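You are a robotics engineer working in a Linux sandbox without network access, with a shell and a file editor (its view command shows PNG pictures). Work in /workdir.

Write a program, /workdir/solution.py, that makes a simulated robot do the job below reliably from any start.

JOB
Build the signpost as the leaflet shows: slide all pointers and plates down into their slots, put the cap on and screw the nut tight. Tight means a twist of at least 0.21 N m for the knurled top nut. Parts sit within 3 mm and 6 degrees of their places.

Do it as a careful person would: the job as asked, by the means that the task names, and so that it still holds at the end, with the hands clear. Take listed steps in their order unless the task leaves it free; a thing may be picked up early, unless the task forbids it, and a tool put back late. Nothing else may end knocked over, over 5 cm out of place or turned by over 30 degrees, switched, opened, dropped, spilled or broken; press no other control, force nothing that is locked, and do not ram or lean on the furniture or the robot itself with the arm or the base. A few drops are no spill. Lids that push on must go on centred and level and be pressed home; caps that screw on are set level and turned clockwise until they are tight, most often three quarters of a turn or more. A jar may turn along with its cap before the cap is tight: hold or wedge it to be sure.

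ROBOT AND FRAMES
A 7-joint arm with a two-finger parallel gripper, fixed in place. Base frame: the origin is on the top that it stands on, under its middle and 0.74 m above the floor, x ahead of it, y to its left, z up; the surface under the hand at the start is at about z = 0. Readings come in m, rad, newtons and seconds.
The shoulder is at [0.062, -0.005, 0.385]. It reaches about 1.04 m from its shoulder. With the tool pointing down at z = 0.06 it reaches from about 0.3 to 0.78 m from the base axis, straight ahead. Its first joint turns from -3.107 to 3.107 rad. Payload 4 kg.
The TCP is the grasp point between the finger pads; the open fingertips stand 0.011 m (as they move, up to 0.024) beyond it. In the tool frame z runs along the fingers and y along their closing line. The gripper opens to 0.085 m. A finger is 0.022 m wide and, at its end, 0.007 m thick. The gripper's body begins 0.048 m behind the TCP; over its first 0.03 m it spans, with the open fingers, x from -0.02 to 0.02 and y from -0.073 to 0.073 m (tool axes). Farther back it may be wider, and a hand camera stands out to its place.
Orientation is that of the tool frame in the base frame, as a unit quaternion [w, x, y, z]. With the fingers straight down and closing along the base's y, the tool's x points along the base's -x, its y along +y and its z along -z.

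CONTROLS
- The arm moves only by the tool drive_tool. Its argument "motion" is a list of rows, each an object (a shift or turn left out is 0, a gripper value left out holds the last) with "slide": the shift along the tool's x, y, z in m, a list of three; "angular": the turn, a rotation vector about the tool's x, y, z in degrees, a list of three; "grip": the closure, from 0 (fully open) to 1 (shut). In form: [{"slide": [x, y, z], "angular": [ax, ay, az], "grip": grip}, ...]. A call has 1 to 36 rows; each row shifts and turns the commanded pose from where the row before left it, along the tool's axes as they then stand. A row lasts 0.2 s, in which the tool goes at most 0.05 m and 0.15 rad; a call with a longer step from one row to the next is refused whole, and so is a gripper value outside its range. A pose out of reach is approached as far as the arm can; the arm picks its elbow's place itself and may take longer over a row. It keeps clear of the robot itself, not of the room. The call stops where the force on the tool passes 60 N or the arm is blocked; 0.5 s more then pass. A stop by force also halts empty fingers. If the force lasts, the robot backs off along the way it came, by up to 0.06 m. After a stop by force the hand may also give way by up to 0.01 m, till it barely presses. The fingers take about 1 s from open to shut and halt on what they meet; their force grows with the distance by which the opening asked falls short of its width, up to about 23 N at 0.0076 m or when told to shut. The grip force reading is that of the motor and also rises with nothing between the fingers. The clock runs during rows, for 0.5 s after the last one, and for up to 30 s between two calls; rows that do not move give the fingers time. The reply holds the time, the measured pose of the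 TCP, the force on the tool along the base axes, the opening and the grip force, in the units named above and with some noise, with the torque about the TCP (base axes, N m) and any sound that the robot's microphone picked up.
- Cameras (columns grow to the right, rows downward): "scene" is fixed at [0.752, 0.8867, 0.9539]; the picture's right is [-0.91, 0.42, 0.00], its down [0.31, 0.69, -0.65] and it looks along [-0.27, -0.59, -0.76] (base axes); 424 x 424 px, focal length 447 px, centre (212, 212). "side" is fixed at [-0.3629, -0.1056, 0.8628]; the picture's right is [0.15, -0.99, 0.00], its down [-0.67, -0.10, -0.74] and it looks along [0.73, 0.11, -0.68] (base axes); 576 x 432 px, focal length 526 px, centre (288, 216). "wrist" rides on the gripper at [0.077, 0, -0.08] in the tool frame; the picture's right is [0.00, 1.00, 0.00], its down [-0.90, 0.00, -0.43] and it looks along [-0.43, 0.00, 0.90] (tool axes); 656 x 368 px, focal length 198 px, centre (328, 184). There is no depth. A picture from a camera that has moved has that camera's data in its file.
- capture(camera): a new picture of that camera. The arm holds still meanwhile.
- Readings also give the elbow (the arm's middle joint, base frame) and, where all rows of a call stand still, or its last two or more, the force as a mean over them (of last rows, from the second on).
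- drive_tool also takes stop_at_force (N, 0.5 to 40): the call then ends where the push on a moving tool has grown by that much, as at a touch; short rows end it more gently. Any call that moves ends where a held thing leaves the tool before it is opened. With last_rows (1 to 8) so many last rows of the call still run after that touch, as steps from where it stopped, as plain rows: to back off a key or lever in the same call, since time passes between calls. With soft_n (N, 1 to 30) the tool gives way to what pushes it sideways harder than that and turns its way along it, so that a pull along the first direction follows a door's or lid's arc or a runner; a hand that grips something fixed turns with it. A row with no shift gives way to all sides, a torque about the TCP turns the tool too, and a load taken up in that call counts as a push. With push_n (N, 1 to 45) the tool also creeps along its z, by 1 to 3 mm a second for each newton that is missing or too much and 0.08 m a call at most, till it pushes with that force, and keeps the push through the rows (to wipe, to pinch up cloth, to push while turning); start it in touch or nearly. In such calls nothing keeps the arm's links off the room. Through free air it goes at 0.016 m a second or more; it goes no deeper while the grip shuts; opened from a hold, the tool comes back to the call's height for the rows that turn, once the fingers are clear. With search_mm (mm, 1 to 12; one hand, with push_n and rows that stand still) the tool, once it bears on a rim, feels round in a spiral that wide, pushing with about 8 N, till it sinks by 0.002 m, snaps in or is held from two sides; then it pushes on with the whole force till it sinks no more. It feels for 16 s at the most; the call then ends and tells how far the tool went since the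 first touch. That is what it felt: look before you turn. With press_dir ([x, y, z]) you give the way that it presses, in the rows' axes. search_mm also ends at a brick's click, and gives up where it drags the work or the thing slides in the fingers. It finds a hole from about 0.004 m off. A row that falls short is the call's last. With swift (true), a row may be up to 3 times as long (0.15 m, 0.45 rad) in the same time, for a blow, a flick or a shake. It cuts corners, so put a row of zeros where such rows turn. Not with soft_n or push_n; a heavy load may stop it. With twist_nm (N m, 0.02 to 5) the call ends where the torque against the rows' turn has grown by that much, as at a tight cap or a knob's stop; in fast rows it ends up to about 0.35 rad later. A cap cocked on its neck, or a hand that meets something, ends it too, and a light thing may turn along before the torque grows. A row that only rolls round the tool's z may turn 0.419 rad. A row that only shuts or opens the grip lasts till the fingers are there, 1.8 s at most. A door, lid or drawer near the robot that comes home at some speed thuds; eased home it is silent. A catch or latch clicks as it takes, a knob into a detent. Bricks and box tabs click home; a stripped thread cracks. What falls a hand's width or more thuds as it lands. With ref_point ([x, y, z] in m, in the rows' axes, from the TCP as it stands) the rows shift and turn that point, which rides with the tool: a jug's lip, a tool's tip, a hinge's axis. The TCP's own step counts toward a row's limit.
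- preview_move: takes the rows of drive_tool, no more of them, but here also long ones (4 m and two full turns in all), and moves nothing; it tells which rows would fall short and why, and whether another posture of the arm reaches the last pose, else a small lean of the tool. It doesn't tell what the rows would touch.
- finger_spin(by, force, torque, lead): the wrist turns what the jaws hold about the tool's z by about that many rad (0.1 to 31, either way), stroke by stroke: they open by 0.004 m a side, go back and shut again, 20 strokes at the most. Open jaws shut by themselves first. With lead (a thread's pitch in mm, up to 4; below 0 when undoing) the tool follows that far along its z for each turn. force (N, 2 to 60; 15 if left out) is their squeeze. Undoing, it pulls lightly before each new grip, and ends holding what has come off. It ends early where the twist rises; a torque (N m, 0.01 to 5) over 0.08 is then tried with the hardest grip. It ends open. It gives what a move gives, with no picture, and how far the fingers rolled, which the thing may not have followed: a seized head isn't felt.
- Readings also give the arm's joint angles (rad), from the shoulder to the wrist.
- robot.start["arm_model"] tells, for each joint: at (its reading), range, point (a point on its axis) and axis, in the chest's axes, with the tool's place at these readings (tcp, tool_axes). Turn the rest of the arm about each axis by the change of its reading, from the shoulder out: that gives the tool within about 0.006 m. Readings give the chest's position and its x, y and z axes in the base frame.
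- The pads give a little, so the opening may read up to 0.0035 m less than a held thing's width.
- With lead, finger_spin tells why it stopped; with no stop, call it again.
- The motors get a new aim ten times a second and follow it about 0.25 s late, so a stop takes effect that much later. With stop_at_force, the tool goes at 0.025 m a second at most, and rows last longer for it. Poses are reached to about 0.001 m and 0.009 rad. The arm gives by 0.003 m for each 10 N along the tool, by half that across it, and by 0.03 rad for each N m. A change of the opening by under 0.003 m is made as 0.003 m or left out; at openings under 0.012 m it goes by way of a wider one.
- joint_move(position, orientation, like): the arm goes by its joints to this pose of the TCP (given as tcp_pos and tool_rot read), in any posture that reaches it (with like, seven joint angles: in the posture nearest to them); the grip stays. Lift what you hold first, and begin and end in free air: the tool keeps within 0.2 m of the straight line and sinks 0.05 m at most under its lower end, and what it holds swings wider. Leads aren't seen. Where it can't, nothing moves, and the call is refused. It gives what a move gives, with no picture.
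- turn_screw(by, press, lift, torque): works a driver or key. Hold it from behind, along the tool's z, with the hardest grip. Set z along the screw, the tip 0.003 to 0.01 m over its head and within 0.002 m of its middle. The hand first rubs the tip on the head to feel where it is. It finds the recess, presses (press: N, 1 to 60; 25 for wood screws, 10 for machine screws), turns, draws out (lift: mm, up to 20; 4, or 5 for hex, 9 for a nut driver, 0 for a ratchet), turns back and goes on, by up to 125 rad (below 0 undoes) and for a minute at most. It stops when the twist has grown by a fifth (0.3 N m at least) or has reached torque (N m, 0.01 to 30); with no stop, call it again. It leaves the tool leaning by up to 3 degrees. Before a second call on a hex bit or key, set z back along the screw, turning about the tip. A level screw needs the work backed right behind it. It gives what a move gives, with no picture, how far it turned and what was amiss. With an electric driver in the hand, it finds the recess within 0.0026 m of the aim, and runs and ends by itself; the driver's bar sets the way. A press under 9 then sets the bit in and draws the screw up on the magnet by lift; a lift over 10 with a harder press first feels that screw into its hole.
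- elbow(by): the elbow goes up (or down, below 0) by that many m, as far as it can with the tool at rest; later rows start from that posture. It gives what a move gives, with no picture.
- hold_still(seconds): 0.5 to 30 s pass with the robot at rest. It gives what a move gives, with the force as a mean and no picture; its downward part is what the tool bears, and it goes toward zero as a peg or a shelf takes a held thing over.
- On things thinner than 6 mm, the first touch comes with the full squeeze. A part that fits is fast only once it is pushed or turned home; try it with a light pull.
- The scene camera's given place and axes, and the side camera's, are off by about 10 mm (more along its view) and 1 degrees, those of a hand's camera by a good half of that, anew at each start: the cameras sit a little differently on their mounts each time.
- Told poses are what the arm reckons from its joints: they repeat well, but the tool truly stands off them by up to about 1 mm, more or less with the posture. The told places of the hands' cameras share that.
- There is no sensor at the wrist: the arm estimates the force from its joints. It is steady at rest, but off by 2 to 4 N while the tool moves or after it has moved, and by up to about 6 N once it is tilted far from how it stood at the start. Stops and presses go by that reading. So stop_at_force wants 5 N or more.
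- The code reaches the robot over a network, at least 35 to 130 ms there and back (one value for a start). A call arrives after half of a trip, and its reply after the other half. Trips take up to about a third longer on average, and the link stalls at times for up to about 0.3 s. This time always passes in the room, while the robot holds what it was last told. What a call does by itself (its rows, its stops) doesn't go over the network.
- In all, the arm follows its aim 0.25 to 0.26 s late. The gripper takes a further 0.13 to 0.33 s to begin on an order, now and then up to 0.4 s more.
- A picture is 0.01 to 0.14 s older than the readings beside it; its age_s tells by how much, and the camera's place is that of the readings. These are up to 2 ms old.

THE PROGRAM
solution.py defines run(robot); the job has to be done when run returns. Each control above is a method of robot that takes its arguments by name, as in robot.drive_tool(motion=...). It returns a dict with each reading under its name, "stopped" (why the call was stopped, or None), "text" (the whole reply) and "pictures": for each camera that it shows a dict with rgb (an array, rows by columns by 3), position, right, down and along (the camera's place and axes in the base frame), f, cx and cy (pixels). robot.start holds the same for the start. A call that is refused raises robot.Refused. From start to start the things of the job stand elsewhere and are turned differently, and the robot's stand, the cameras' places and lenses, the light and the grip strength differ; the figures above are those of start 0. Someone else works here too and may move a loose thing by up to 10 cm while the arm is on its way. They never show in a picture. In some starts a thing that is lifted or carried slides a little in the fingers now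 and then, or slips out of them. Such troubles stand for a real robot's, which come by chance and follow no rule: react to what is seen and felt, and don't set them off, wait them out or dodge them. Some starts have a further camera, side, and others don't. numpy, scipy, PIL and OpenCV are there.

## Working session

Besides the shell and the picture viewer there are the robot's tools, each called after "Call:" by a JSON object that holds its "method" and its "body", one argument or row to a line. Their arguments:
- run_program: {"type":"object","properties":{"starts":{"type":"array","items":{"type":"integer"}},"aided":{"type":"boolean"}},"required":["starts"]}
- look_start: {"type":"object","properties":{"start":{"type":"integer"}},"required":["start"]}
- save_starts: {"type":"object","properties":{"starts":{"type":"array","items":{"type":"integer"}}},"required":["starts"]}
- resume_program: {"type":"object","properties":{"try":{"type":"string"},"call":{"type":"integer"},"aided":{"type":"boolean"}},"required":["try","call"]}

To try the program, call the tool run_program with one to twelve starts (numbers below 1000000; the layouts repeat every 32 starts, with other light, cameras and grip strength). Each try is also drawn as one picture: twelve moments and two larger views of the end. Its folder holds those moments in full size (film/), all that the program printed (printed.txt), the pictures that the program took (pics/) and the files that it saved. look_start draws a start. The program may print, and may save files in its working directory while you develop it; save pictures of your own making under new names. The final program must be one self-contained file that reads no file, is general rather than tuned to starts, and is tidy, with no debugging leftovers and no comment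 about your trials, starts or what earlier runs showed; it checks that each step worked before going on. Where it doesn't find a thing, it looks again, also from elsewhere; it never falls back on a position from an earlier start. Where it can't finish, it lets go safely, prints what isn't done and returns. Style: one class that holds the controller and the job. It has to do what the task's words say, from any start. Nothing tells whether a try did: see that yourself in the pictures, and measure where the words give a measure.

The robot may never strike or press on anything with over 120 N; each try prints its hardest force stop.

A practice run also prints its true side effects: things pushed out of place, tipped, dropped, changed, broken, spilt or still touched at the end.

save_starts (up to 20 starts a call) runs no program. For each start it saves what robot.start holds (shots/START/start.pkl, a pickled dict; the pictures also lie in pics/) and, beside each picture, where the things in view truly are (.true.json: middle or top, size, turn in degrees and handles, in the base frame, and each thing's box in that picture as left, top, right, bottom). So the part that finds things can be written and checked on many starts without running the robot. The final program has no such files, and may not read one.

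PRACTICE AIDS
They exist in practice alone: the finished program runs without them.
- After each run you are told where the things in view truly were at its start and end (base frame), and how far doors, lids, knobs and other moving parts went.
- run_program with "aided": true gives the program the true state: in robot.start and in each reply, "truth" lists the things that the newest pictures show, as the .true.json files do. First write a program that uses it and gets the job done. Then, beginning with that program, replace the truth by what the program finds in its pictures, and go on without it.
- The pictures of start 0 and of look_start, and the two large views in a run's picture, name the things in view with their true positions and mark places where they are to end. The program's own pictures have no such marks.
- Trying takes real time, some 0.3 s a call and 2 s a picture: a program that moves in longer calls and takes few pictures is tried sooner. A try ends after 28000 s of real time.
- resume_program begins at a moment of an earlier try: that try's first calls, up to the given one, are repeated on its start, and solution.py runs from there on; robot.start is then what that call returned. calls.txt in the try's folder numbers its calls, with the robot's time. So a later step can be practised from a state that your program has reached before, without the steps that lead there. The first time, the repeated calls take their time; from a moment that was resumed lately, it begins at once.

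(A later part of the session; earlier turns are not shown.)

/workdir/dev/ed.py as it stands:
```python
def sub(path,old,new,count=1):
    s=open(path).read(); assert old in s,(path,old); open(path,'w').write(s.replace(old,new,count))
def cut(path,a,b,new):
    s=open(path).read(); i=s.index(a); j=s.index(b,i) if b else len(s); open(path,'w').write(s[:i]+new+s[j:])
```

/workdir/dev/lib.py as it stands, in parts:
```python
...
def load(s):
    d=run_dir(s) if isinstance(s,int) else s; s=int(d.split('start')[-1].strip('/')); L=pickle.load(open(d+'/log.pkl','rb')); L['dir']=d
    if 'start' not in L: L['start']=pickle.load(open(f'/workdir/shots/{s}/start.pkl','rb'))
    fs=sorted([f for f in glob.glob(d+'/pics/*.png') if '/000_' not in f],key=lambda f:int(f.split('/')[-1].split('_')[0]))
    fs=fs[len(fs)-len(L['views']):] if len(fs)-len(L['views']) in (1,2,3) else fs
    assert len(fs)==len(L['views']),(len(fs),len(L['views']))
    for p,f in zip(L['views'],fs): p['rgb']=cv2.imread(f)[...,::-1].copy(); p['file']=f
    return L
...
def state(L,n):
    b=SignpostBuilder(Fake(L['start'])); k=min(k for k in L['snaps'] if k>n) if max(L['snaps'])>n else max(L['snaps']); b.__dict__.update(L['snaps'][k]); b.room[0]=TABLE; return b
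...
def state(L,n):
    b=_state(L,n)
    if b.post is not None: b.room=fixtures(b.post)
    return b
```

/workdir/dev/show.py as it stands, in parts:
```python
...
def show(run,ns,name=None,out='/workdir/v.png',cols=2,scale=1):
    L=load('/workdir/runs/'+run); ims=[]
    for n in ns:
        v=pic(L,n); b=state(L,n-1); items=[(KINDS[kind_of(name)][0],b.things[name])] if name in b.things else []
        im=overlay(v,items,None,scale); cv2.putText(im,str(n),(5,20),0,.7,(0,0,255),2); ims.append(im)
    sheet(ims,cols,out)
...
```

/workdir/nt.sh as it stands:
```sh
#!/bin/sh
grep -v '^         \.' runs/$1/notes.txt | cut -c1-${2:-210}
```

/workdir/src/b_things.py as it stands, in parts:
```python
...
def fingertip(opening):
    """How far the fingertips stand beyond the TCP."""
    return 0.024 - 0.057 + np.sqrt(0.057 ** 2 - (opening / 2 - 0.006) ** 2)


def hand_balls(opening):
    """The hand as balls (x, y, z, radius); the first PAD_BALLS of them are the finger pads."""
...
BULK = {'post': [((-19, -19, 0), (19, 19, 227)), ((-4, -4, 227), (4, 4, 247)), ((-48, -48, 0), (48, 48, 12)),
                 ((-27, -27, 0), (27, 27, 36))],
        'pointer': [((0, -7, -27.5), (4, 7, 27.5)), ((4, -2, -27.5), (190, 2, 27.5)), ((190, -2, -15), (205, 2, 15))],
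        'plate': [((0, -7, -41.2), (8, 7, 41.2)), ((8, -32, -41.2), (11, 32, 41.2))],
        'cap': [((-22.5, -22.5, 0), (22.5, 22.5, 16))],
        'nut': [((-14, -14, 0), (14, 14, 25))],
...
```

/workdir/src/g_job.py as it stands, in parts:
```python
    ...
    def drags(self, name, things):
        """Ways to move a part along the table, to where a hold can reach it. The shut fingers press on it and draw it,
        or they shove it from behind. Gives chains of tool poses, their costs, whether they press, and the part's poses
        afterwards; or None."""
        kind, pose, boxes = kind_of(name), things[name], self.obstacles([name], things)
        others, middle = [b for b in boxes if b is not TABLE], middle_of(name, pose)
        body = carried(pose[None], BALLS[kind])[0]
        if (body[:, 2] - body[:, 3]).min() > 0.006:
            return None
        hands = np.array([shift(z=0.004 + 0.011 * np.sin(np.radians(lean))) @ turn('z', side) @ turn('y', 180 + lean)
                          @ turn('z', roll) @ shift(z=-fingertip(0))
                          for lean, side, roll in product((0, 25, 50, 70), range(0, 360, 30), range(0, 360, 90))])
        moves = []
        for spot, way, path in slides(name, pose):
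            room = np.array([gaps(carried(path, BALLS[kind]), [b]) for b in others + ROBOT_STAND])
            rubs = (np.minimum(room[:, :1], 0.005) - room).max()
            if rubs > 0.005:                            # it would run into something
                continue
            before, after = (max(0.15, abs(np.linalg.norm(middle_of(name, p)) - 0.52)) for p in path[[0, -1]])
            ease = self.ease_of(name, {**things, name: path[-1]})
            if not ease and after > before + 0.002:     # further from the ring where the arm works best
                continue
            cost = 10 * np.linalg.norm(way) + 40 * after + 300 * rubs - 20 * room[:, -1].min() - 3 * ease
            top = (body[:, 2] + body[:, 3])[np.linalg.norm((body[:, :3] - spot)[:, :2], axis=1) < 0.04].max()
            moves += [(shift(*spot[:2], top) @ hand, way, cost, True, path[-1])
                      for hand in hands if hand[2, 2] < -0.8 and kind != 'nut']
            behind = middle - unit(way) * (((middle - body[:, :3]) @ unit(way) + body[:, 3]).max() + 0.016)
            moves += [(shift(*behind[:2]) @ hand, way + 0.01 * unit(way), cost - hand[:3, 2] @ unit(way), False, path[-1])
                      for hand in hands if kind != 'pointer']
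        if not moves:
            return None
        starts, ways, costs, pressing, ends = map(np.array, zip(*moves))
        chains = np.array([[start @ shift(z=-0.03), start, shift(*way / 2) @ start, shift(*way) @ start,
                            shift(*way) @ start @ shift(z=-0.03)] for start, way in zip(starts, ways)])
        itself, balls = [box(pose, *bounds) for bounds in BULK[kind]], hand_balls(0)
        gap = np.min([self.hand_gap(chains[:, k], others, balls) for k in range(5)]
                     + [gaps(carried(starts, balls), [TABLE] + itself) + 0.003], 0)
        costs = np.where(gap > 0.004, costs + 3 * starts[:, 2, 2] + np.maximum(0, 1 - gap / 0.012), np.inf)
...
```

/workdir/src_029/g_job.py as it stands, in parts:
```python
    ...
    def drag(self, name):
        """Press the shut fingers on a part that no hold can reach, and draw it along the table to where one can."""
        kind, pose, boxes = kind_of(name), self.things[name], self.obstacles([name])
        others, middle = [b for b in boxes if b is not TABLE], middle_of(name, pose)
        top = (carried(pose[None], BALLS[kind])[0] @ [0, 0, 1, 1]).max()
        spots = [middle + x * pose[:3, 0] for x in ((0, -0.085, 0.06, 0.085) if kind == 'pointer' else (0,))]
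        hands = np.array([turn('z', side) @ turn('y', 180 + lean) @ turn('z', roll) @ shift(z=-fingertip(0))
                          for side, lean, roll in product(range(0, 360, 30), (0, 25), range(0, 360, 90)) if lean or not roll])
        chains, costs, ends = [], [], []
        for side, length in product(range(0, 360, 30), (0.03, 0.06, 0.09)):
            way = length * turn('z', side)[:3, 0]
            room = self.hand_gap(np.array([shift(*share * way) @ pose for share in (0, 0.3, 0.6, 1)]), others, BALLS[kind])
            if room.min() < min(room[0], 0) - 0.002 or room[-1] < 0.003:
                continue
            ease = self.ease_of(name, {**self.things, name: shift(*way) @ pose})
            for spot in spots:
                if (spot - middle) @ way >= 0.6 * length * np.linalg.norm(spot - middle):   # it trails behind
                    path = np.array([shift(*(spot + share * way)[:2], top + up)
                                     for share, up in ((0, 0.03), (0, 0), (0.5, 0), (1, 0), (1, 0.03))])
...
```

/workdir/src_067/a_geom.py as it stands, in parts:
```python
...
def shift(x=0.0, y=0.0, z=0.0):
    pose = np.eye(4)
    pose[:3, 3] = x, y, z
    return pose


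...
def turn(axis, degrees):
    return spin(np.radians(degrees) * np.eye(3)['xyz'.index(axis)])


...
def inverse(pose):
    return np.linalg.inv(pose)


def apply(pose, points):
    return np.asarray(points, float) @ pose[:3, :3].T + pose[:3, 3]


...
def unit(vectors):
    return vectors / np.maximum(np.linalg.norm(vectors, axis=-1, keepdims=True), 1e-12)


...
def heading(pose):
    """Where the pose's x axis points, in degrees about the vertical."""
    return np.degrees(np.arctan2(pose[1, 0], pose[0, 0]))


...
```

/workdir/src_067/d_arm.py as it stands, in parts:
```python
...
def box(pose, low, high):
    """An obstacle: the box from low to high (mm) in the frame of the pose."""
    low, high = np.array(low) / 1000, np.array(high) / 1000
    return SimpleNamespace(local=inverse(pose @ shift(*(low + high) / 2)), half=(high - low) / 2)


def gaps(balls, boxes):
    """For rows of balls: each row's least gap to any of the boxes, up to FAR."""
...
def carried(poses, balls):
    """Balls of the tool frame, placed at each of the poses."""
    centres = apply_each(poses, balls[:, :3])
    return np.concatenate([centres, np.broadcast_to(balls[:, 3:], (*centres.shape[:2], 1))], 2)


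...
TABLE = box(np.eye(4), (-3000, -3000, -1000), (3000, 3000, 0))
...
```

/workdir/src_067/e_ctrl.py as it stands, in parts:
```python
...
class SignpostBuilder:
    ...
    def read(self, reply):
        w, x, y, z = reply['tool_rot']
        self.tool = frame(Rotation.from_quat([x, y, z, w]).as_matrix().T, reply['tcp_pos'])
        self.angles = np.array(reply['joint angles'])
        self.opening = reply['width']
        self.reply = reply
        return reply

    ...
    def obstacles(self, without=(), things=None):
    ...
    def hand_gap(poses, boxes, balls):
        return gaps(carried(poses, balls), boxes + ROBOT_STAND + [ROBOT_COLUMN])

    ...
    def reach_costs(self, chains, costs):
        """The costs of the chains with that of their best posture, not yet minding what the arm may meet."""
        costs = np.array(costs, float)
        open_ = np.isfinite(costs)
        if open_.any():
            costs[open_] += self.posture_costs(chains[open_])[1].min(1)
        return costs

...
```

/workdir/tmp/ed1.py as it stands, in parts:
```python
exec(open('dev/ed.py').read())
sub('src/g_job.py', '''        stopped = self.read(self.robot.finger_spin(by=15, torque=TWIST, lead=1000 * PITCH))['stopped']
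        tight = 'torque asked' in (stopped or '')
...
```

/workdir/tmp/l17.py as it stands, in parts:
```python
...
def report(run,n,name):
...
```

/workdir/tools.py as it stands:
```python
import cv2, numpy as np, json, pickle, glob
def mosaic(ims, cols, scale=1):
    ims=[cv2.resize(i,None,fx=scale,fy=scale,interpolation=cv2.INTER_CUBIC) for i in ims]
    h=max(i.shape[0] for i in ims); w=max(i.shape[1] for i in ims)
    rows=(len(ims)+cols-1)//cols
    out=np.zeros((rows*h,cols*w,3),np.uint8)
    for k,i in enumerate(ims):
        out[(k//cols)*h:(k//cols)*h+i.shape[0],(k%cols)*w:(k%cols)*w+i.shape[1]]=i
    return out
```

```bash
cd /workdir; export OMP_NUM_THREADS=1; ./nt.sh 069_start241 260; python - <<'E'
exec(open('dev/lib.py').read())
L=pickle.load(open('runs/069_start241/log.pkl','rb'))
for p in L['views']:
    t=[t for t in p['truth'] or [] if t['name']=='blue pointer']
    if t: print(p['n'],t[0]['centre'],t[0]['yaw'],t[0]['tilt'])
for k in sorted(L['snaps'])[:40]:
    s=L['snaps'][k]; print(k,'tool',s['tool'][:3,3].round(4),s['tool'][:3,2].round(2),'aim',s['aim'][:3,3].round(4),s['angles'].round(2))
E
```

```text
[ 568| 481] 276 locate blue pointer d[ 0 -1  0] yaw0 tilt82/81 0.82 0.72/0.49
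[ 608| 534] call 281 drive_tool STOPPED stopped in row 9: the force on the tool changed by as much as was asked; the commanded pose now lies on the row's line, as far along as the tool got
[ 613| 540] 283 SETBACK the arm stopped: it fell short @ build fetch pick drag move
[ 646| 580] 296 locate blue pointer d[0 1 0] yaw0 tilt79/80 0.83 0.65/0.49
[ 684| 637] call 300 drive_tool STOPPED stopped in row 9: the force on the tool changed by as much as was asked; the commanded pose now lies on the row's line, as far along as the tool got
[ 690| 643] 302 SETBACK the arm stopped: it fell short @ build fetch pick drag move
[ 715| 677] 313 locate blue pointer d[0 0 0] yaw0 tilt73/73 0.82 0.69/0.48
[ 756| 734] call 318 drive_tool STOPPED stopped in row 10: the force on the tool changed by as much as was asked; the commanded pose now lies on the row's line, as far along as the tool got
[ 762| 740] 320 SETBACK the arm stopped: it fell short @ build fetch pick drag move
[ 797| 781] 333 locate blue pointer d[ 0  0 -1] yaw0 tilt74/74 0.83 0.65/0.49
[ 835| 829] call 338 drive_tool STOPPED stopped in row 10: the force on the tool changed by as much as was asked; the commanded pose now lies on the row's line, as far along as the tool got
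[ 841| 836] 340 SETBACK the arm stopped: it fell short @ build fetch pick drag move
[ 874| 878] 351 locate blue pointer d[ 0 -1 -2] yaw-0 tilt79/75 0.81 0.69/0.48
[ 920| 939] call 356 drive_tool STOPPED stopped in row 8: the force on the tool changed by as much as was asked; the commanded pose now lies on the row's line, as far along as the tool got
[ 926| 945] 358 SETBACK the arm stopped: it fell short @ build fetch pick drag move
[ 961| 985] 370 locate blue pointer d[0 0 0] yaw0 tilt76/75 0.82 0.69/0.48
[1005|1046] call 375 drive_tool STOPPED stopped in row 9: the force on the tool changed by as much as was asked; the commanded pose now lies on the row's line, as far along as the tool got
[1011|1051] 377 SETBACK the arm stopped: it fell short @ build fetch pick drag move
[1043|1090] 387 locate blue pointer d[0 0 0] yaw0 tilt74/75 0.82 0.67/0.49
[1088|1160] call 392 drive_tool STOPPED stopped in row 10: the force on the tool changed by as much as was asked; the commanded pose now lies on the row's line, as far along as the tool got
[1093|1165] 394 DRAGGED blue pointer [ 0.648 -0.634  0.027]
[1093|1165] 394 SETBACK no hold on the blue pointer was in reach @ build fetch pick
[1122|1201] 406 locate blue pointer d[-1 -1  0] yaw0 tilt75/75 0.82 0.69/0.48
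[1161|1257] call 410 drive_tool STOPPED stopped in row 9: the force on the tool changed by as much as was asked; the commanded pose now lies on the row's line, as far along as the tool got
[1167|1262] 412 SETBACK the arm stopped: it fell short @ build fetch pick drag move
[1193|1294] 422 locate blue pointer d[-1 -1  0] yaw-0 tilt76/75 0.82 0.70/0.47
[1238|1355] call 428 drive_tool STOPPED stopped in row 10: the force on the tool changed by as much as was asked; the commanded pose now lies on the row's line, as far along as the tool got
[1242|1360] 430 SETBACK the arm stopped: it fell short @ build fetch pick drag move
[1260|1381] 437 locate blue pointer d[-1  1  0] yaw0 tilt75/75 0.84 0.73/0.52
[1310|1449] call 443 drive_tool STOPPED stopped in row 10: the force on the tool changed by as much as was asked; the commanded pose now lies on the row's line, as far along as the tool got
[1316|1455] 445 SETBACK the arm stopped: it fell short @ build fetch pick drag move
[1333|1478] 451 locate blue pointer d[0 0 0] yaw-0 tilt91/90 0.82 0.70/0.52
[1353|1492] 459  picked (x115 z0 l30* edge) last [0.87, 1, 0.88]
[1373|1516] 468  gauge (x115 z0 l30* edge) w 0.0547 [ 0.7 -0.2  1.1  0.  -0.7 -0.1] d[-1  1  0] yaw153 tilt90/90 m 0.75
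[1382|1524] 472  let go
[1382|1524] 472  parked
[1396|1536] 479 locate blue pointer d[ 0  1 -1] yaw103 tilt90/90 0.6 0.77/0.48
[1414|1549] 487  picked (x90 z19 l10) last [0.87, 1, 0.84]
[1429|1568] 496  gauge (x90 z19 l10) w 0.004 [-0.6  0.   0.3 -0.  -0.1 -0.1] d[ 0  0 -1] yaw0 tilt0/0 m 0.9
[1439|1576] 500  let go
[1439|1576] 500  parked
[1452|1589] 505 locate blue pointer d[ 0  1 -1] yaw0 tilt0/0 0.66 0.73/0.57
[1474|1605] 513  picked (x42 z19 l-0) last [0.82, 1, 0.75]
[1483|1618] 521  gauge (x42 z19 l-0) w 0.004 [-0.6  0.   0.5 -0.   0.1 -0. ] d[0 0 0] yaw-0 tilt0/0 m 0.86
[1494|1631] 534   steps 9 sight [0.2 0. ] [0.4 0. ] [0.1 0.1]
[1500|1636] 537  let go
[1504|1640] 540 height blue pointer -1 d[-1  0  2] yaw-0 tilt0/1
[1504|1640] BUILT blue pointer True
[1504|1640] end 5
273 [0.702, -0.587, 0.019] 70.0 81
276 [0.702, -0.587, 0.019] 70.0 81
286 [0.695, -0.586, 0.018] 64.0 80
290 [0.695, -0.586, 0.018] 64.0 80
294 [0.695, -0.586, 0.018] 64.0 80
296 [0.695, -0.586, 0.018] 64.0 80
305 [0.694, -0.584, 0.018] 63.0 73
307 [0.694, -0.584, 0.018] 63.0 73
310 [0.694, -0.584, 0.018] 63.0 73
313 [0.694, -0.584, 0.018] 63.0 73
323 [0.692, -0.583, 0.018] 61.0 74
327 [0.692, -0.583, 0.018] 61.0 74
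331 [0.692, -0.583, 0.018] 61.0 74
333 [0.692, -0.583, 0.018] 61.0 74
343 [0.69, -0.581, 0.017] 61.0 75
345 [0.69, -0.581, 0.017] 61.0 75
348 [0.69, -0.581, 0.017] 61.0 75
351 [0.69, -0.581, 0.017] 61.0 75
362 [0.69, -0.581, 0.017] 60.0 75
364 [0.69, -0.581, 0.017] 60.0 75
367 [0.69, -0.581, 0.017] 60.0 75
370 [0.69, -0.581, 0.017] 60.0 75
380 [0.69, -0.582, 0.017] 60.0 75
382 [0.69, -0.582, 0.017] 60.0 75
385 [0.69, -0.582, 0.017] 60.0 75
387 [0.69, -0.582, 0.017] 60.0 75
397 [0.692, -0.582, 0.017] 59.0 75
399 [0.692, -0.582, 0.017] 59.0 75
402 [0.692, -0.582, 0.017] 59.0 75
406 [0.692, -0.582, 0.017] 59.0 75
415 [0.692, -0.582, 0.017] 59.0 75
417 [0.692, -0.582, 0.017] 59.0 75
419 [0.692, -0.582, 0.017] 59.0 75
422 [0.692, -0.582, 0.017] 59.0 75
434 [0.693, -0.583, 0.017] 58.0 75
437 [0.693, -0.583, 0.017] 58.0 75
449 [0.657, -0.545, 0.011] 84.0 90
451 [0.657, -0.545, 0.011] 84.0 90
455 [0.657, -0.545, 0.011] 84.0 90
463 [0.275, -0.643, 0.147] -63.0 90
465 [0.31, -0.636, 0.143] -66.0 90
467 [0.24, -0.651, 0.168] -67.0 90
475 [0.276, -0.643, 0.103] -90.0 90
479 [0.276, -0.643, 0.103] -90.0 90
483 [0.276, -0.643, 0.103] -90.0 90
491 [0.349, -0.573, 0.073] 0.0 0
493 [0.335, -0.537, 0.083] 0.0 0
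495 [0.363, -0.607, 0.079] 0.0 0
502 [0.349, -0.573, 0.028] 0.0 0
505 [0.349, -0.573, 0.028] 0.0 0
509 [0.349, -0.573, 0.028] 0.0 0
516 [0.462, -0.476, 0.284] -45.0 0
518 [0.477, -0.442, 0.293] -45.0 0
520 [0.447, -0.511, 0.292] -45.0 0
523 [0.462, -0.477, 0.285] -45.0 0
525 [0.462, -0.476, 0.265] -45.0 0
527 [0.462, -0.477, 0.26] -45.0 0
540 [0.463, -0.476, 0.186] -45.0 1
271 tool [ 0.6346 -0.5353  0.1471] [ 0.27 -0.23 -0.94] aim [ 0.6346 -0.5353  0.1471] [-0.75  1.15  0.02  0.8  -0.04  0.83  0.08]
272 tool [ 0.6655 -0.5159  0.1501] [ 0.04 -0.57 -0.82] aim [ 0.6655 -0.5159  0.1501] [-0.53  1.22 -0.01  0.75  0.65  0.91  0.57]
274 tool [ 0.6419 -0.5431  0.154 ] [ 0.17 -0.26 -0.95] aim [ 0.642  -0.5425  0.1538] [-0.72  1.23  0.    0.58  0.09  1.02  0.34]
275 tool [ 0.6064 -0.5678  0.2144] [ 0.66  0.01 -0.75] aim [ 0.6067 -0.5681  0.2144] [-1.03  1.11  0.    0.87 -0.8   0.92 -1.69]
277 tool [ 0.6278 -0.5876  0.1549] [ 0.66  0.01 -0.75] aim [ 0.627  -0.5871  0.1544] [-1.02  1.28  0.01  0.68 -0.8   0.94 -1.71]
278 tool [ 0.6276 -0.5875  0.1547] [ 0.66  0.01 -0.75] aim [ 0.627  -0.5871  0.1544] [-1.02  1.27  0.01  0.69 -0.8   0.93 -1.71]
279 tool [ 0.6752 -0.5119  0.1382] [ 0.37 -0.21 -0.91] aim [ 0.6751 -0.5124  0.139 ] [-0.74  1.17 -0.02  0.84 -0.11  0.71 -1.3 ]
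280 tool [ 0.6988 -0.5307  0.0793] [ 0.37 -0.21 -0.91] aim [ 0.6986 -0.5302  0.079 ] [-0.73  1.35 -0.    0.6  -0.12  0.76 -1.3 ]
281 tool [ 0.7101 -0.5365  0.0517] [ 0.37 -0.21 -0.91] aim [ 0.7095 -0.5366  0.0518] [-0.72  1.45  0.01  0.46 -0.13  0.81 -1.31]
282 tool [ 0.7101 -0.5364  0.0364] [ 0.37 -0.21 -0.9 ] aim [ 0.7101 -0.5364  0.0364] [-0.72  1.47  0.01  0.46 -0.13  0.78 -1.31]
283 tool [ 0.6677 -0.4811  0.0229] [ 0.39 -0.23 -0.89] aim [ 0.6677 -0.4811  0.0229] [-0.71  1.28 -0.03  1.02 -0.14  0.4  -1.27]
284 tool [ 0.6509 -0.4667  0.0358] [ 0.37 -0.21 -0.91] aim [ 0.6509 -0.4667  0.0358] [-0.71  1.22 -0.02  1.11 -0.15  0.39 -1.26]
285 tool [ 0.6504 -0.4672  0.067 ] [ 0.37 -0.21 -0.91] aim [ 0.6509 -0.4667  0.0658] [-0.71  1.16 -0.01  1.12 -0.15  0.43 -1.27]
287 tool [ 0.6404 -0.4753  0.1678] [ 0.16 -0.08 -0.98] aim [ 0.6404 -0.4756  0.1681] [-0.71  1.18 -0.    0.62 -0.04  1.17 -1.05]
288 tool [ 0.5593 -0.5061  0.2137] [-0.04 -0.56 -0.83] aim [ 0.5592 -0.506   0.2136] [-0.59  0.94 -0.02  1.17  0.72  0.85 -0.55]
289 tool [ 0.5697 -0.4188  0.2571] [ 0.26 -0.68 -0.69] aim [ 0.57   -0.4192  0.257 ] [-0.45  0.7   0.01  1.72  1.46  0.51 -0.06]
291 tool [ 0.598  -0.44    0.1365] [ 0.26 -0.68 -0.69] aim [ 0.5978 -0.4397  0.137 ] [-0.47  0.98 -0.    1.61  1.77  0.53 -0.39]
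292 tool [ 0.507  -0.5413  0.2406] [-0.1  -0.62 -0.78] aim [ 0.5072 -0.5409  0.2404] [-0.65  0.89 -0.04  1.25  0.87  0.86 -0.33]
293 tool [ 0.5699 -0.483   0.3539] [ 0.27 -0.13 -0.95] aim [ 0.5698 -0.4831  0.3539] [-0.81  0.8  -0.02  0.87 -0.1   1.18 -0.24]
295 tool [ 0.6343 -0.5379  0.1533] [ 0.27 -0.13 -0.95] aim [ 0.6342 -0.5377  0.1539] [-0.8   1.22 -0.    0.62 -0.12  1.02 -0.22]
297 tool [ 0.6586 -0.513   0.1516] [ 0.04 -0.57 -0.82] aim [ 0.6582 -0.5132  0.1515] [-0.52  1.2   0.01  0.81  0.64  0.88  0.56]
298 tool [ 0.6584 -0.5131  0.1515] [ 0.04 -0.57 -0.82] aim [ 0.6582 -0.5132  0.1515] [-0.52  1.2   0.01  0.81  0.64  0.88  0.56]
299 tool [ 0.6963 -0.5304  0.0787] [ 0.37 -0.21 -0.91] aim [ 0.6963 -0.53    0.0792] [-0.74  1.35 -0.03  0.62 -0.09  0.76  0.27]
300 tool [ 0.7073 -0.5364  0.0517] [ 0.37 -0.21 -0.91] aim [ 0.7073 -0.5364  0.052 ] [-0.73  1.44 -0.03  0.48 -0.09  0.8   0.26]
301 tool [ 0.7082 -0.5367  0.0371] [ 0.37 -0.21 -0.91] aim [ 0.7082 -0.5367  0.0371] [-0.73  1.47 -0.03  0.45 -0.09  0.79  0.26]
302 tool [ 0.672  -0.4755  0.0259] [ 0.38 -0.23 -0.89] aim [ 0.672  -0.4755  0.0259] [-0.7   1.27 -0.04  1.02 -0.09  0.39  0.26]
303 tool [ 0.6561 -0.4597  0.0379] [ 0.37 -0.21 -0.91] aim [ 0.6561 -0.4597  0.0379] [-0.7   1.21 -0.04  1.11 -0.1   0.39  0.26]
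304 tool [ 0.6452 -0.4533  0.0657] [ 0.37 -0.21 -0.91] aim [ 0.6451 -0.4533  0.0651] [-0.71  1.14 -0.04  1.19 -0.09  0.38  0.26]
306 tool [ 0.6015 -0.4703  0.1559] [ 0.17 -0.26 -0.95] aim [ 0.6018 -0.4694  0.1554] [-0.67  1.    0.    1.12  0.15  0.72  0.24]
308 tool [ 0.6004 -0.5012  0.1619] [ 0.35  0.12 -0.93] aim [ 0.6003 -0.5014  0.1618] [-0.9   1.19 -0.01  0.67 -0.38  1.18 -0.4 ]
309 tool [ 0.637  -0.4958  0.2133] [ 0.03 -0.57 -0.82] aim [ 0.6365 -0.4963  0.2132] [-0.51  1.04  0.01  0.95  0.65  0.9   0.56]
311 tool [ 0.6569 -0.5117  0.1527] [ 0.03 -0.57 -0.82] aim [ 0.6565 -0.5119  0.1532] [-0.52  1.19  0.02  0.82  0.64  0.88  0.56]
312 tool [ 0.5569 -0.5363  0.2587] [ 0.5   0.03 -0.87] aim [ 0.5568 -0.5362  0.2586] [-1.02  0.97 -0.02  0.92 -0.51  1.05  0.49]
314 tool [ 0.5924 -0.5699  0.1388] [ 0.5   0.03 -0.87] aim [ 0.592  -0.5701  0.1386] [-1.    1.25 -0.02  0.69 -0.52  1.    0.5 ]
315 tool [ 0.5922 -0.5697  0.1388] [ 0.5   0.03 -0.87] aim [ 0.592  -0.5701  0.1386] [-1.    1.25 -0.02  0.69 -0.52  1.    0.5 ]
316 tool [ 0.5743 -0.5528  0.1987] [ 0.5   0.03 -0.87] aim [ 0.5748 -0.5529  0.1988] [-1.01  1.09 -0.03  0.84 -0.51  1.    0.5 ]
317 tool [ 0.705  -0.5204  0.0839] [ 0.21 -0.37 -0.91] aim [ 0.7045 -0.5205  0.0831] [-0.6   1.36  0.06  0.55  0.18  0.84 -0.54]
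318 tool [ 0.7107 -0.5309  0.0558] [ 0.21 -0.37 -0.91] aim [ 0.7108 -0.5315  0.0559] [-0.61  1.47  0.06  0.4   0.17  0.88 -0.52]
319 tool [ 0.7116 -0.5317  0.0362] [ 0.21 -0.37 -0.91] aim [ 0.7116 -0.5317  0.0362] [-0.61  1.51  0.06  0.37  0.16  0.88 -0.52]
320 tool [ 0.6728 -0.4733  0.0261] [ 0.23 -0.39 -0.89] aim [ 0.6728 -0.4733  0.0261] [-0.52  1.29  0.14  0.97  0.19  0.48 -0.66]
```

```bash
cd /workdir; export OMP_NUM_THREADS=1; cat > tmp/dr.py <<'E'
exec(open('dev/lib.py').read())
import re
def drags_of(run):
    L=pickle.load(open(f'runs/{run}/log.pkl','rb')); S=L['snaps']
    txt=open(f'runs/{run}/notes.txt').read()
    for m in re.finditer(r'\] (\d+) (DRAGGED (\w+ pointer)|SETBACK the arm stopped: it fell short @ build fetch pick drag)',txt):
        n=int(m.group(1)); name=m.group(3) or 'blue pointer'
        P=S[n-2]['things'][name]; a,b=S[n-1]['tool'],S[n]['tool']
        tip=lambda T:apply(T,[0,0,fingertip(0)])
        tr=lambda lo,hi:[[t for t in p['truth'] or [] if t['name']==name] for p in L['views'] if lo<p['n']<hi]
        bef=[t[0] for t in tr(0,n) if t][-1]; aft=[t[0] for t in tr(n,9999) if t][0]
        print(run,n,'spot',(apply(inverse(P),tip(a))*1000).round(),'z0 %.1f z1 %.1f'%(tip(a)[2]*1e3,tip(b)[2]*1e3),'way',((b-a)[:2,3]*1000).round(),'x',a[:3,0].round(2),'y',a[:3,1].round(2),'z',a[:3,2].round(2),'moved',((np.array(aft['centre'])-bef['centre'])*1000).round(),aft['yaw']-bef['yaw'])
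for r in sys.argv[1:]: drags_of(r)
E
python tmp/dr.py 069_start241 068_start241 068_start209 066_start162 056_start147 054_start119
```

```text
069_start241 283 spot [152.   4.   1.] z0 15.0 z1 1.7 way [-42.  55.] x [-0.5  -0.86 -0.  ] y [-0.78  0.46 -0.43] z [ 0.37 -0.21 -0.9 ] moved [-7.  1. -1.] -6.0
069_start241 302 spot [151.   5.   2.] z0 15.6 z1 4.7 way [-36.  61.] x [ 0.79 -0.45  0.42] y [-0.5  -0.87 -0.  ] z [ 0.37 -0.21 -0.91] moved [-1.  2.  0.] -1.0
069_start241 320 spot [152.   2.   1.] z0 14.8 z1 4.9 way [-39.  58.] x [ 0.45 -0.78  0.42] y [-0.87 -0.5   0.  ] z [ 0.21 -0.37 -0.91] moved [-2.  1.  0.] -2.0
069_start241 340 spot [152.   1.   1.] z0 13.3 z1 1.7 way [-36.  60.] x [-0.87 -0.5  -0.  ] y [-0.45  0.78 -0.42] z [ 0.21 -0.37 -0.91] moved [-2.  2. -1.] 0.0
069_start241 358 spot [152.   5.   3.] z0 16.0 z1 4.9 way [-32.  64.] x [-0.79  0.45 -0.42] y [ 0.5   0.87 -0.  ] z [ 0.37 -0.21 -0.91] moved [0. 0. 0.] -1.0
069_start241 377 spot [152.   3.   1.] z0 14.7 z1 4.7 way [-35.  60.] x [-0.45  0.78 -0.43] y [0.87 0.5  0.  ] z [ 0.21 -0.37 -0.91] moved [ 0. -1.  0.] 0.0
069_start241 394 spot [152.   3.   2.] z0 14.8 z1 1.6 way [-22.  44.] x [ 0.5   0.87 -0.  ] y [ 0.78 -0.45  0.43] z [ 0.37 -0.22 -0.9 ] moved [2. 0. 0.] -1.0
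069_start241 412 spot [152.   3.   1.] z0 15.8 z1 4.6 way [-31.  65.] x [ 0.78 -0.46  0.42] y [-0.5  -0.86 -0.  ] z [ 0.37 -0.21 -0.91] moved [0. 0. 0.] 0.0
069_start241 430 spot [182.   1.   2.] z0 10.0 z1 1.8 way [-20.  42.] x [-0.5  -0.87  0.  ] y [-0.78  0.45 -0.43] z [ 0.37 -0.22 -0.9 ] moved [ 1. -1.  0.] -1.0
069_start241 445 spot [182.   2.   1.] z0 11.0 z1 9.5 way [-66.  39.] x [-0.78  0.45 -0.43] y [ 0.5   0.86 -0.  ] z [ 0.37 -0.22 -0.9 ] moved [-36.  38.  -6.] 26.0
068_start241 277 spot [161.   6.   2.] z0 14.3 z1 11.5 way [-1. 23.] x [ 0.78 -0.45  0.42] y [-0.5  -0.86  0.  ] z [ 0.37 -0.21 -0.91] moved [-1. 12. -2.] -5.0
068_start241 288 spot [101.   5.   1.] z0 21.7 z1 14.3 way [-13.  21.] x [-0.5  -0.86 -0.  ] y [-0.78  0.46 -0.42] z [ 0.37 -0.21 -0.91] moved [-3.  4. -1.] -6.0
068_start241 302 spot [102.   4.   3.] z0 20.5 z1 14.5 way [-18.  11.] x [ 0.5   0.87 -0.  ] y [ 0.79 -0.45  0.42] z [ 0.36 -0.21 -0.91] moved [ 1. -1.  0.] -1.0
068_start241 313 spot [102.   2.   1.] z0 19.0 z1 14.8 way [-21.   9.] x [0.87 0.5  0.  ] y [ 0.45 -0.79  0.42] z [ 0.21 -0.37 -0.91] moved [-14.   5.  -5.] -3.0
068_start241 328 spot [102.   7.   1.] z0 17.0 z1 18.5 way [-24. -16.] x [ 0.46 -0.79  0.42] y [-0.87 -0.5   0.  ] z [ 0.21 -0.37 -0.91] moved [-21. -11.   0.] 0.0
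068_start241 339 spot [102.   9.   1.] z0 18.6 z1 17.2 way [19. 21.] x [ 0.78 -0.45  0.43] y [-0.5  -0.87  0.  ] z [ 0.37 -0.21 -0.9 ] moved [18. 17.  0.] -1.0
068_start209 270 spot [161.   4.  -0.] z0 14.4 z1 11.7 way [ 1. 23.] x [ 0.79 -0.45  0.42] y [-0.5  -0.87  0.  ] z [ 0.36 -0.21 -0.91] moved [ 2. 11. -1.] -3.0
068_start209 281 spot [101.   4.   1.] z0 22.5 z1 17.1 way [-20.   9.] x [-0.5  -0.87 -0.  ] y [-0.78  0.45 -0.43] z [ 0.37 -0.21 -0.9 ] moved [-8.  1. -1.] -7.0
068_start209 298 spot [102.   4.   2.] z0 20.9 z1 14.8 way [-18.  11.] x [ 0.5   0.87 -0.  ] y [ 0.79 -0.45  0.42] z [ 0.36 -0.21 -0.91] moved [ 1. -1.  0.] -1.0
068_start209 310 spot [102.   2.   2.] z0 19.9 z1 15.1 way [-21.  10.] x [0.87 0.5  0.  ] y [ 0.45 -0.79  0.42] z [ 0.21 -0.36 -0.91] moved [-14.   7.  -6.] -3.0
066_start162 157 spot [17. -7. -0.] z0 13.1 z1 13.1 way [75. 41.] x [ 0. -1. -0.] y [-0.91 -0.    0.42] z [-0.42 -0.   -0.91] moved [75. 40.  0.] 0.0
066_start162 177 spot [101.  -4.   0.] z0 8.4 z1 8.2 way [85. -4.] x [ 0.5  -0.87  0.  ] y [-0.78 -0.45  0.43] z [-0.37 -0.21 -0.9 ] moved [85. -3.  0.] 0.0
056_start147 166 spot [16.  1.  0.] z0 9.2 z1 8.3 way [48. 36.] x [ 0. -1. -0.] y [-1. -0. -0.] z [ 0.  0. -1.] moved [49. 36.  0.] 0.0
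054_start119 128 spot [162.   6.  -1.] z0 9.2 z1 9.1 way [18. 21.] x [ 0.    0.91 -0.42] y [ 1.   -0.   -0.01] z [-0.01 -0.42 -0.91] moved [17. 21.  0.] 0.0
054_start119 139 spot [102.   3.  -0.] z0 8.3 z1 8.3 way [-24.  18.] x [ 0.5  -0.87 -0.  ] y [-0.79 -0.45  0.42] z [-0.37 -0.21 -0.91] moved [-22.  16.   0.] 2.0
054_start119 151 spot [162.   3.   0.] z0 6.9 z1 6.3 way [10. 90.] x [ 0. -1. -0.] y [-0.9  -0.    0.43] z [-0.43 -0.   -0.9 ] moved [10. 88.  0.] 0.0
```

```bash
cd /workdir; export OMP_NUM_THREADS=1; python - <<'E'
exec(open('dev/ed.py').read())
cut('src/g_job.py','''        hands = np.array([shift(z=0.004 + 0.011''','''        moves = []''','''        hands = np.array([turn('z', side) @ turn('y', 180 + lean) @ turn('z', roll) @ shift(z=-fingertip(0))
                          for lean, side, roll in product((0, 25, 40, 55, 70), range(0, 360, 30), range(0, 360, 90))])
        hands[:, 2, 3] += 0.003 + np.abs(hands[:, 2, :2]) @ [0.011, 0.007]      # the lowest corner just off the table
        face = pose[:3, np.abs(pose[2, :3]).argmax()]
''')
cut('src/g_job.py','''            top = (body[:, 2] + body[:, 3])[''','''        if not moves:''','''            ahead, offsets, tops = unit(way), (body[:, :3] - spot) * [1, 1, 0], body[:, 2] + body[:, 3]
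            if kind != 'nut':                           # the fingers slip on a face that falls away ahead of them
                over = shift(*spot[:2], tops[np.linalg.norm(offsets, axis=1) < 0.04].max())
                moves += [(over @ hand, way, cost + 20 * max(0, face @ ahead / face[2]), True, path[-1])
                          for hand in hands if hand[2, 2] < -0.8]
            back = np.where(np.linalg.norm(np.cross(offsets, ahead), axis=1) < 0.016, body[:, 3] - offsets @ ahead, 0)
            if tops[back.argmax()] > 0.012:
                behind = shift(*(spot - (back.max() + 0.018) * ahead)[:2])
                moves += [(behind @ hand, way + 0.01 * ahead, cost - hand[:3, 2] @ ahead, False, path[-1])
                          for hand in hands]
''')
E
python tmp/l17.py; python - <<'E'
__name__='x'
exec(open('tmp/l17.py').read())
for n in (296,313,437): report('069_start241',n,'blue pointer')
report('068_start241',344,'blue pointer')
E
```

```text
068_start241 271 blue pointer [ 0.702 -0.588  0.017] 70 tilt 80 ease 0
 time 12.5
  cost 9.43 spot [149.  18.   3.] way [-58.  69.   0.] z [ 0.37 -0.21 -0.91] end yaw 92 ease 2 True
  cost 9.68 spot [180.  16.   3.] way [-58.  69.   0.] z [ 0.37 -0.21 -0.91] end yaw 90 ease 2 True
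  cost 10.17 spot [149.  18.   3.] way [-39.  46.   0.] z [ 0.37 -0.21 -0.91] end yaw 87 ease 2 True
066_start162 153 brown pointer [0.094 0.216 0.005] -152 tilt 90 ease 0
 time 15.9
  cost 6.96 spot [ 22. -10.  -0.] way [79. 43.  0.] z [-0.42  0.   -0.91] end yaw -152 ease 0 True
  cost 6.9 spot [ 52. -12.  -0.] way [ 3. 90.  0.] z [-0.   -0.42 -0.91] end yaw -130 ease 0 True
  cost 7.08 spot [ 22. -10.  -0.] way [ 3. 90.  0.] z [ 0.21 -0.37 -0.91] end yaw -133 ease 0 True
066_start162 173 brown pointer [0.165 0.254 0.004] -152 tilt 91 ease 0
 time 18.9
  cost -1.68 spot [ 52. -13.  -0.] way [90. -3.  0.] z [ 0.37 -0.21 -0.91] end yaw -163 ease 2 True
  cost -1.9 spot [22. -8. -0.] way [90. -3.  0.] z [-0. -0. -1.] end yaw -162 ease 2 True
  cost -0.91 spot [ 52. -11.  -0.] way [60. -2.  0.] z [-0.37 -0.21 -0.91] end yaw -160 ease 2 True
056_start147 162 brown pointer [0.482 0.218 0.013] -144 tilt 85 ease 0
 time 11.3
  cost 1.32 spot [ 22. -10.   1.] way [48. 35.  0.] z [-0.  0. -1.] end yaw -144 ease 1 True
  cost 1.59 spot [ 22. -10.   1.] way [73. 53.  0.] z [-0. -0. -1.] end yaw -144 ease 1 True
  cost 3.72 spot [152. -10.   1.] way [-24. -18.   0.] z [ 0.  0. -1.] end yaw -144 ease 0 True
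053_start115 174 brown pointer [0.484 0.219 0.013] -143 tilt 82 ease 0
 time 12.5
  cost 0.39 spot [ 52. -11.   2.] way [24. 18.  0.] z [-0.  0. -1.] end yaw -143 ease 1 True
  cost 0.69 spot [ 52. -11.   2.] way [48. 36.  0.] z [-0.  0. -1.] end yaw -143 ease 1 True
  cost 0.89 spot [ 52. -11.   2.] way [72. 54.  0.] z [ 0.  0. -1.] end yaw -143 ease 1 True
054_start119 124 green pointer [0.119 0.231 0.004] 80 tilt 93 ease 0
 time 13.6
  cost 7.44 spot [182.  13.  -1.] way [-10.  28.   0.] z [-0.21 -0.37 -0.91] end yaw 84 ease 0 True
  cost 7.45 spot [152.  13.  -1.] way [-10.  28.   0.] z [-0.21 -0.37 -0.91] end yaw 85 ease 0 True
  cost 7.74 spot [152.  13.  -1.] way [ 5. 30.  0.] z [-0.21 -0.37 -0.91] end yaw 80 ease 0 True
054_start119 135 green pointer [0.136 0.251 0.005] 80 tilt 91 ease 0
 time 11.2
  cost 4.11 spot [152.  11.  -0.] way [-21.  56.   0.] z [-0.37 -0.21 -0.91] end yaw 88 ease 1 True
  cost 4.16 spot [182.  11.  -0.] way [-21.  56.   0.] z [-0.37 -0.21 -0.91] end yaw 87 ease 1 True
  cost 6.94 spot [182.  11.  -0.] way [-23.  19.   0.] z [-0.37 -0.21 -0.91] end yaw 88 ease 0 True
054_start119 147 green pointer [0.114 0.267 0.006] 83 tilt 90 ease 0
 time 18.2
  cost -1.3 spot [152.  11.   0.] way [12. 89.  0.] z [-0.42  0.   -0.91] end yaw 83 ease 2 True
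  cost -0.54 spot [152.  11.   0.] way [ 8. 59.  0.] z [-0.42  0.   -0.91] end yaw 83 ease 2 True
  cost 6.58 spot [152.  11.   0.] way [ 4. 30.  0.] z [-0.42  0.   -0.91] end yaw 83 ease 0 True
056_start127 621 knurled top nut [0.658 0.422 0.012] 144 tilt 180 ease 0
 time 35.8
  cost -6.54 spot [-0. 31. 18.] way [-59. -80.   0.] z [ 0.37 -0.21 -0.91] end yaw 144 ease 1 False
  cost -3.63 spot [-0. 31. 18.] way [-24. -32.   0.] z [ 0.37 -0.21 -0.91] end yaw 144 ease 0 False
  cost -3.55 spot [-0. 31. 18.] way [-42. -56.   0.] z [ 0.37 -0.21 -0.91] end yaw 144 ease 0 False
033_start44 650 post cap [0.282 0.058 0.008] -104 tilt 0 ease 2
 time 10.8
  cost -5.45 spot [-0. -0. 24.] way [ 87. -21.   0.] z [-0.42  0.   -0.91] end yaw -104 ease 2 True
  cost -5.08 spot [-0. -0. 24.] way [ 58. -14.   0.] z [-0.42  0.   -0.91] end yaw -104 ease 2 True
  cost -5.06 spot [-0. -0. 24.] way [ 65. -62.   0.] z [-0.42  0.   -0.91] end yaw -104 ease 2 True
032_start54 692 snowflake plate [0.431 0.74  0.006] 125 tilt 90 ease 0
 time 2.6
  cost -1.02 spot [17.  0.  0.] way [  7. -90.   0.] z [ 0.21  0.37 -0.91] end yaw 125 ease 1 True
  cost -0.37 spot [17.  0.  0.] way [ 51. -74.   0.] z [ 0.21  0.37 -0.91] end yaw 125 ease 1 True
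  cost -0.31 spot [17.  0.  0.] way [  5. -60.   0.] z [ 0.21  0.37 -0.91] end yaw 125 ease 1 True
069_start241 296 blue pointer [ 0.694 -0.586  0.018] 64 tilt 79 ease 0
 time 16.1
  cost 9.72 spot [149.  19.   4.] way [-51.  74.   0.] z [ 0.37 -0.21 -0.91] end yaw 86 ease 2 True
  cost 10.02 spot [179.  18.   4.] way [-81.  39.   0.] z [ 0.37 -0.21 -0.91] end yaw 91 ease 2 True
  cost 9.99 spot [179.  17.   3.] way [-51.  74.   0.] z [ 0.37 -0.21 -0.91] end yaw 83 ease 2 True
069_start241 313 blue pointer [ 0.693 -0.585  0.018] 63 tilt 73 ease 0
 time 16.2
  cost 11.42 spot [150.  20.   6.] way [-49.  75.   0.] z [ 0.37 -0.21 -0.91] end yaw 85 ease 2 True
  cost 11.71 spot [180.  19.   6.] way [-49.  75.   0.] z [ 0.37 -0.21 -0.91] end yaw 82 ease 2 True
  cost 12.0 spot [150.  20.   6.] way [-2. 30.  0.] z [ 0.37 -0.21 -0.91] end yaw 68 ease 2 True
069_start241 437 blue pointer [ 0.692 -0.583  0.017] 58 tilt 75 ease 0
 time 17.7
  cost 11.12 spot [180.  19.   5.] way [-76.  48.   0.] z [ 0.37 -0.21 -0.91] end yaw 85 ease 2 True
  cost 11.11 spot [150.  19.   5.] way [-28.  53.   0.] z [ 0.37 -0.21 -0.91] end yaw 74 ease 2 True
  cost 11.36 spot [150.  19.   5.] way [-51.  32.   0.] z [ 0.37 -0.21 -0.91] end yaw 80 ease 2 True
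068_start241 344 blue pointer [ 0.68  -0.561  0.01 ] 54 tilt 91 ease 0
 time 5.6
  cost 12.07 spot [181.  13.  -0.] way [-24.  18.   0.] z [ 0.37 -0.21 -0.91] end yaw 64 ease 0 True
  cost 12.44 spot [151.  13.  -0.] way [-24.  18.   0.] z [ 0.37 -0.21 -0.91] end yaw 65 ease 0 True
  cost 12.89 spot [151.  13.  -0.] way [-12.  27.   0.] z [ 0.37 -0.21 -0.91] end yaw 63 ease 0 True
```

```bash
cd /workdir; export OMP_NUM_THREADS=1; cat > tmp/l17b.py <<'E'
exec(open('dev/show.py').read())
L=pickle.load(open('runs/068_start241/log.pkl','rb')); name='blue pointer'
b=state(L,271); P=b.things[name]
chains,costs,pressing,ends=b.drags(name,b.things)
sh=np.flatnonzero(~pressing); print(len(sh),np.isfinite(costs[sh]).sum())
boxes=b.obstacles([name]); others=[x for x in boxes if x is not TABLE]; balls=hand_balls(0)
itself=[box(P,*bd) for bd in BULK['pointer']]
rc=b.reach_costs(chains[sh],np.zeros(len(sh))); ok=sh[np.isfinite(rc)]; print('reach',len(ok))
seen=set()
for i in ok:
    tip=apply(chains[i,1],[0,0,fingertip(0)]); 
    g=[round(1000*b.hand_gap(chains[i,k][None],others,balls)[0]) for k in range(5)]
    gi=1000*gaps(carried(chains[i,1][None],balls),itself)[0]; gt=1000*gaps(carried(chains[i,1][None],balls),[TABLE])[0]
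    if min(g)>0 and heading(ends[i])>78 and np.linalg.norm((chains[i,3]-chains[i,1])[:3,3])>0.06: print((apply(inverse(P),tip)*1000).round(),((chains[i,3]-chains[i,1])[:2,3]*1000).round(),chains[i,1,:3,2].round(2),chains[i,1,2,:2].round(2),g,round(gi,1),round(gt,1),costs[i].round(1))
E
python tmp/l17b.py | head -70
```

```text
4800 664
reach 498
[127. -13.  43.] [-45.  53.] [ 0.32 -0.56 -0.77] [ 0.   -0.64] [25, 16, 15, 14, 21] -6.3 4.4 inf
[126. -11.  44.] [-45.  53.] [ 0.56 -0.32 -0.77] [0.64 0.  ] [43, 30, 28, 26, 39] -6.0 4.1 inf
[127. -13.  43.] [-45.  53.] [ 0.56 -0.32 -0.77] [ 0.   -0.64] [34, 45, 28, 22, 17] -7.0 4.4 inf
[126. -11.  44.] [-45.  53.] [ 0.56 -0.32 -0.77] [-0.64 -0.  ] [37, 30, 28, 14, 31] -6.0 4.1 inf
[127. -13.  43.] [-45.  53.] [ 0.56 -0.32 -0.77] [-0.    0.64] [39, 18, 16, 15, 35] -7.0 4.4 inf
[126.  -9.  44.] [-45.  53.] [ 0.71 -0.41 -0.57] [0.82 0.  ] [40, 31, 29, 23, 22] -7.5 4.0 inf
[127. -12.  43.] [-45.  53.] [ 0.71 -0.41 -0.57] [ 0.   -0.82] [9, 29, 13, 16, 8] -6.6 4.1 inf
[127. -12.  43.] [-45.  53.] [ 0.71 -0.41 -0.57] [-0.    0.82] [22, 8, 6, 3, 19] -6.6 4.1 inf
[127. -13.  43.] [-65.  76.] [ 0.32 -0.56 -0.77] [ 0.   -0.64] [25, 16, 14, 13, 19] -6.3 4.4 inf
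[126. -11.  44.] [-65.  76.] [ 0.56 -0.32 -0.77] [0.64 0.  ] [43, 30, 27, 24, 38] -6.0 4.1 inf
[127. -13.  43.] [-65.  76.] [ 0.56 -0.32 -0.77] [ 0.   -0.64] [34, 45, 23, 25, 17] -7.0 4.4 inf
[126. -11.  44.] [-65.  76.] [ 0.56 -0.32 -0.77] [-0.64 -0.  ] [37, 30, 27, 7, 30] -6.0 4.1 inf
[127. -13.  43.] [-65.  76.] [ 0.56 -0.32 -0.77] [-0.    0.64] [39, 18, 16, 15, 31] -7.0 4.4 inf
[126.  -9.  44.] [-65.  76.] [ 0.71 -0.41 -0.57] [0.82 0.  ] [40, 31, 28, 5, 21] -7.5 4.0 inf
[152. -10.  44.] [-66.  23.] [ 0.32 -0.56 -0.77] [ 0.   -0.64] [2, 7, 13, 20, 33] -2.6 4.4 inf
[152.  -7.  45.] [-66.  23.] [ 0.56 -0.32 -0.77] [0.64 0.  ] [24, 7, 23, 37, 47] -2.3 4.1 inf
[152. -10.  44.] [-66.  23.] [ 0.56 -0.32 -0.77] [ 0.   -0.64] [43, 26, 30, 10, 5] -4.0 4.4 inf
[152.  -7.  45.] [-66.  23.] [ 0.56 -0.32 -0.77] [-0.64 -0.  ] [24, 7, 23, 14, 28] -2.3 4.1 inf
[152. -10.  44.] [-66.  23.] [ 0.56 -0.32 -0.77] [-0.    0.64] [16, 11, 14, 22, 42] -4.0 4.4 inf
[152.  -5.  45.] [-66.  23.] [ 0.71 -0.41 -0.57] [0.82 0.  ] [18, 8, 24, 20, 23] -5.1 4.0 inf
[152. -10.  44.] [-94.  34.] [ 0.32 -0.56 -0.77] [ 0.   -0.64] [2, 7, 15, 29, 39] -2.6 4.4 inf
[152.  -7.  45.] [-94.  34.] [ 0.56 -0.32 -0.77] [0.64 0.  ] [24, 7, 29, 37, 28] -2.3 4.1 inf
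[152.  -7.  45.] [-94.  34.] [ 0.56 -0.32 -0.77] [-0.64 -0.  ] [24, 7, 24, 9, 15] -2.3 4.1 inf
[152. -10.  44.] [-94.  34.] [ 0.56 -0.32 -0.77] [-0.    0.64] [16, 11, 17, 21, 26] -4.0 4.4 inf
[152.  -5.  45.] [-94.  34.] [ 0.71 -0.41 -0.57] [0.82 0.  ] [18, 8, 30, 9, 21] -5.1 4.0 inf
[157.  -9.  43.] [-45.  53.] [ 0.56 -0.32 -0.77] [ 0.   -0.64] [39, 24, 22, 21, 35] -3.2 4.4 inf
[157.  -9.  43.] [-45.  53.] [ 0.56 -0.32 -0.77] [-0.    0.64] [13, 7, 5, 3, 8] -3.2 4.4 inf
[156.  -8.  43.] [-45.  53.] [ 0.71 -0.41 -0.57] [ 0.   -0.82] [30, 17, 15, 13, 20] -6.3 4.1 inf
[156.  -4.  44.] [-45.  53.] [ 0.82 -0.   -0.57] [0.82 0.  ] [16, 23, 22, 19, 1] -6.5 4.0 inf
[156.  -7.  43.] [-45.  53.] [ 0.81 -0.47 -0.34] [ 0.   -0.94] [18, 10, 8, 2, 2] -10.8 -19.8 inf
[157.  -9.  43.] [-65.  76.] [ 0.56 -0.32 -0.77] [ 0.   -0.64] [39, 24, 22, 20, 33] -3.2 4.4 inf
[157.  -9.  43.] [-65.  76.] [ 0.56 -0.32 -0.77] [-0.    0.64] [13, 7, 4, 1, 6] -3.2 4.4 inf
[156.  -8.  43.] [-65.  76.] [ 0.71 -0.41 -0.57] [ 0.   -0.82] [30, 17, 14, 11, 2] -6.3 4.1 inf
[156.  -4.  44.] [-65.  76.] [ 0.82 -0.   -0.57] [0.82 0.  ] [16, 23, 19, 19, 4] -6.5 4.0 inf
[182.  -5.  45.] [-66.  23.] [ 0.56 -0.32 -0.77] [ 0.   -0.64] [16, 10, 19, 29, 31] -0.7 4.4 inf
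[182.  -5.  45.] [-94.  34.] [ 0.56 -0.32 -0.77] [ 0.   -0.64] [16, 10, 23, 14, 16] -0.7 4.4 inf
```

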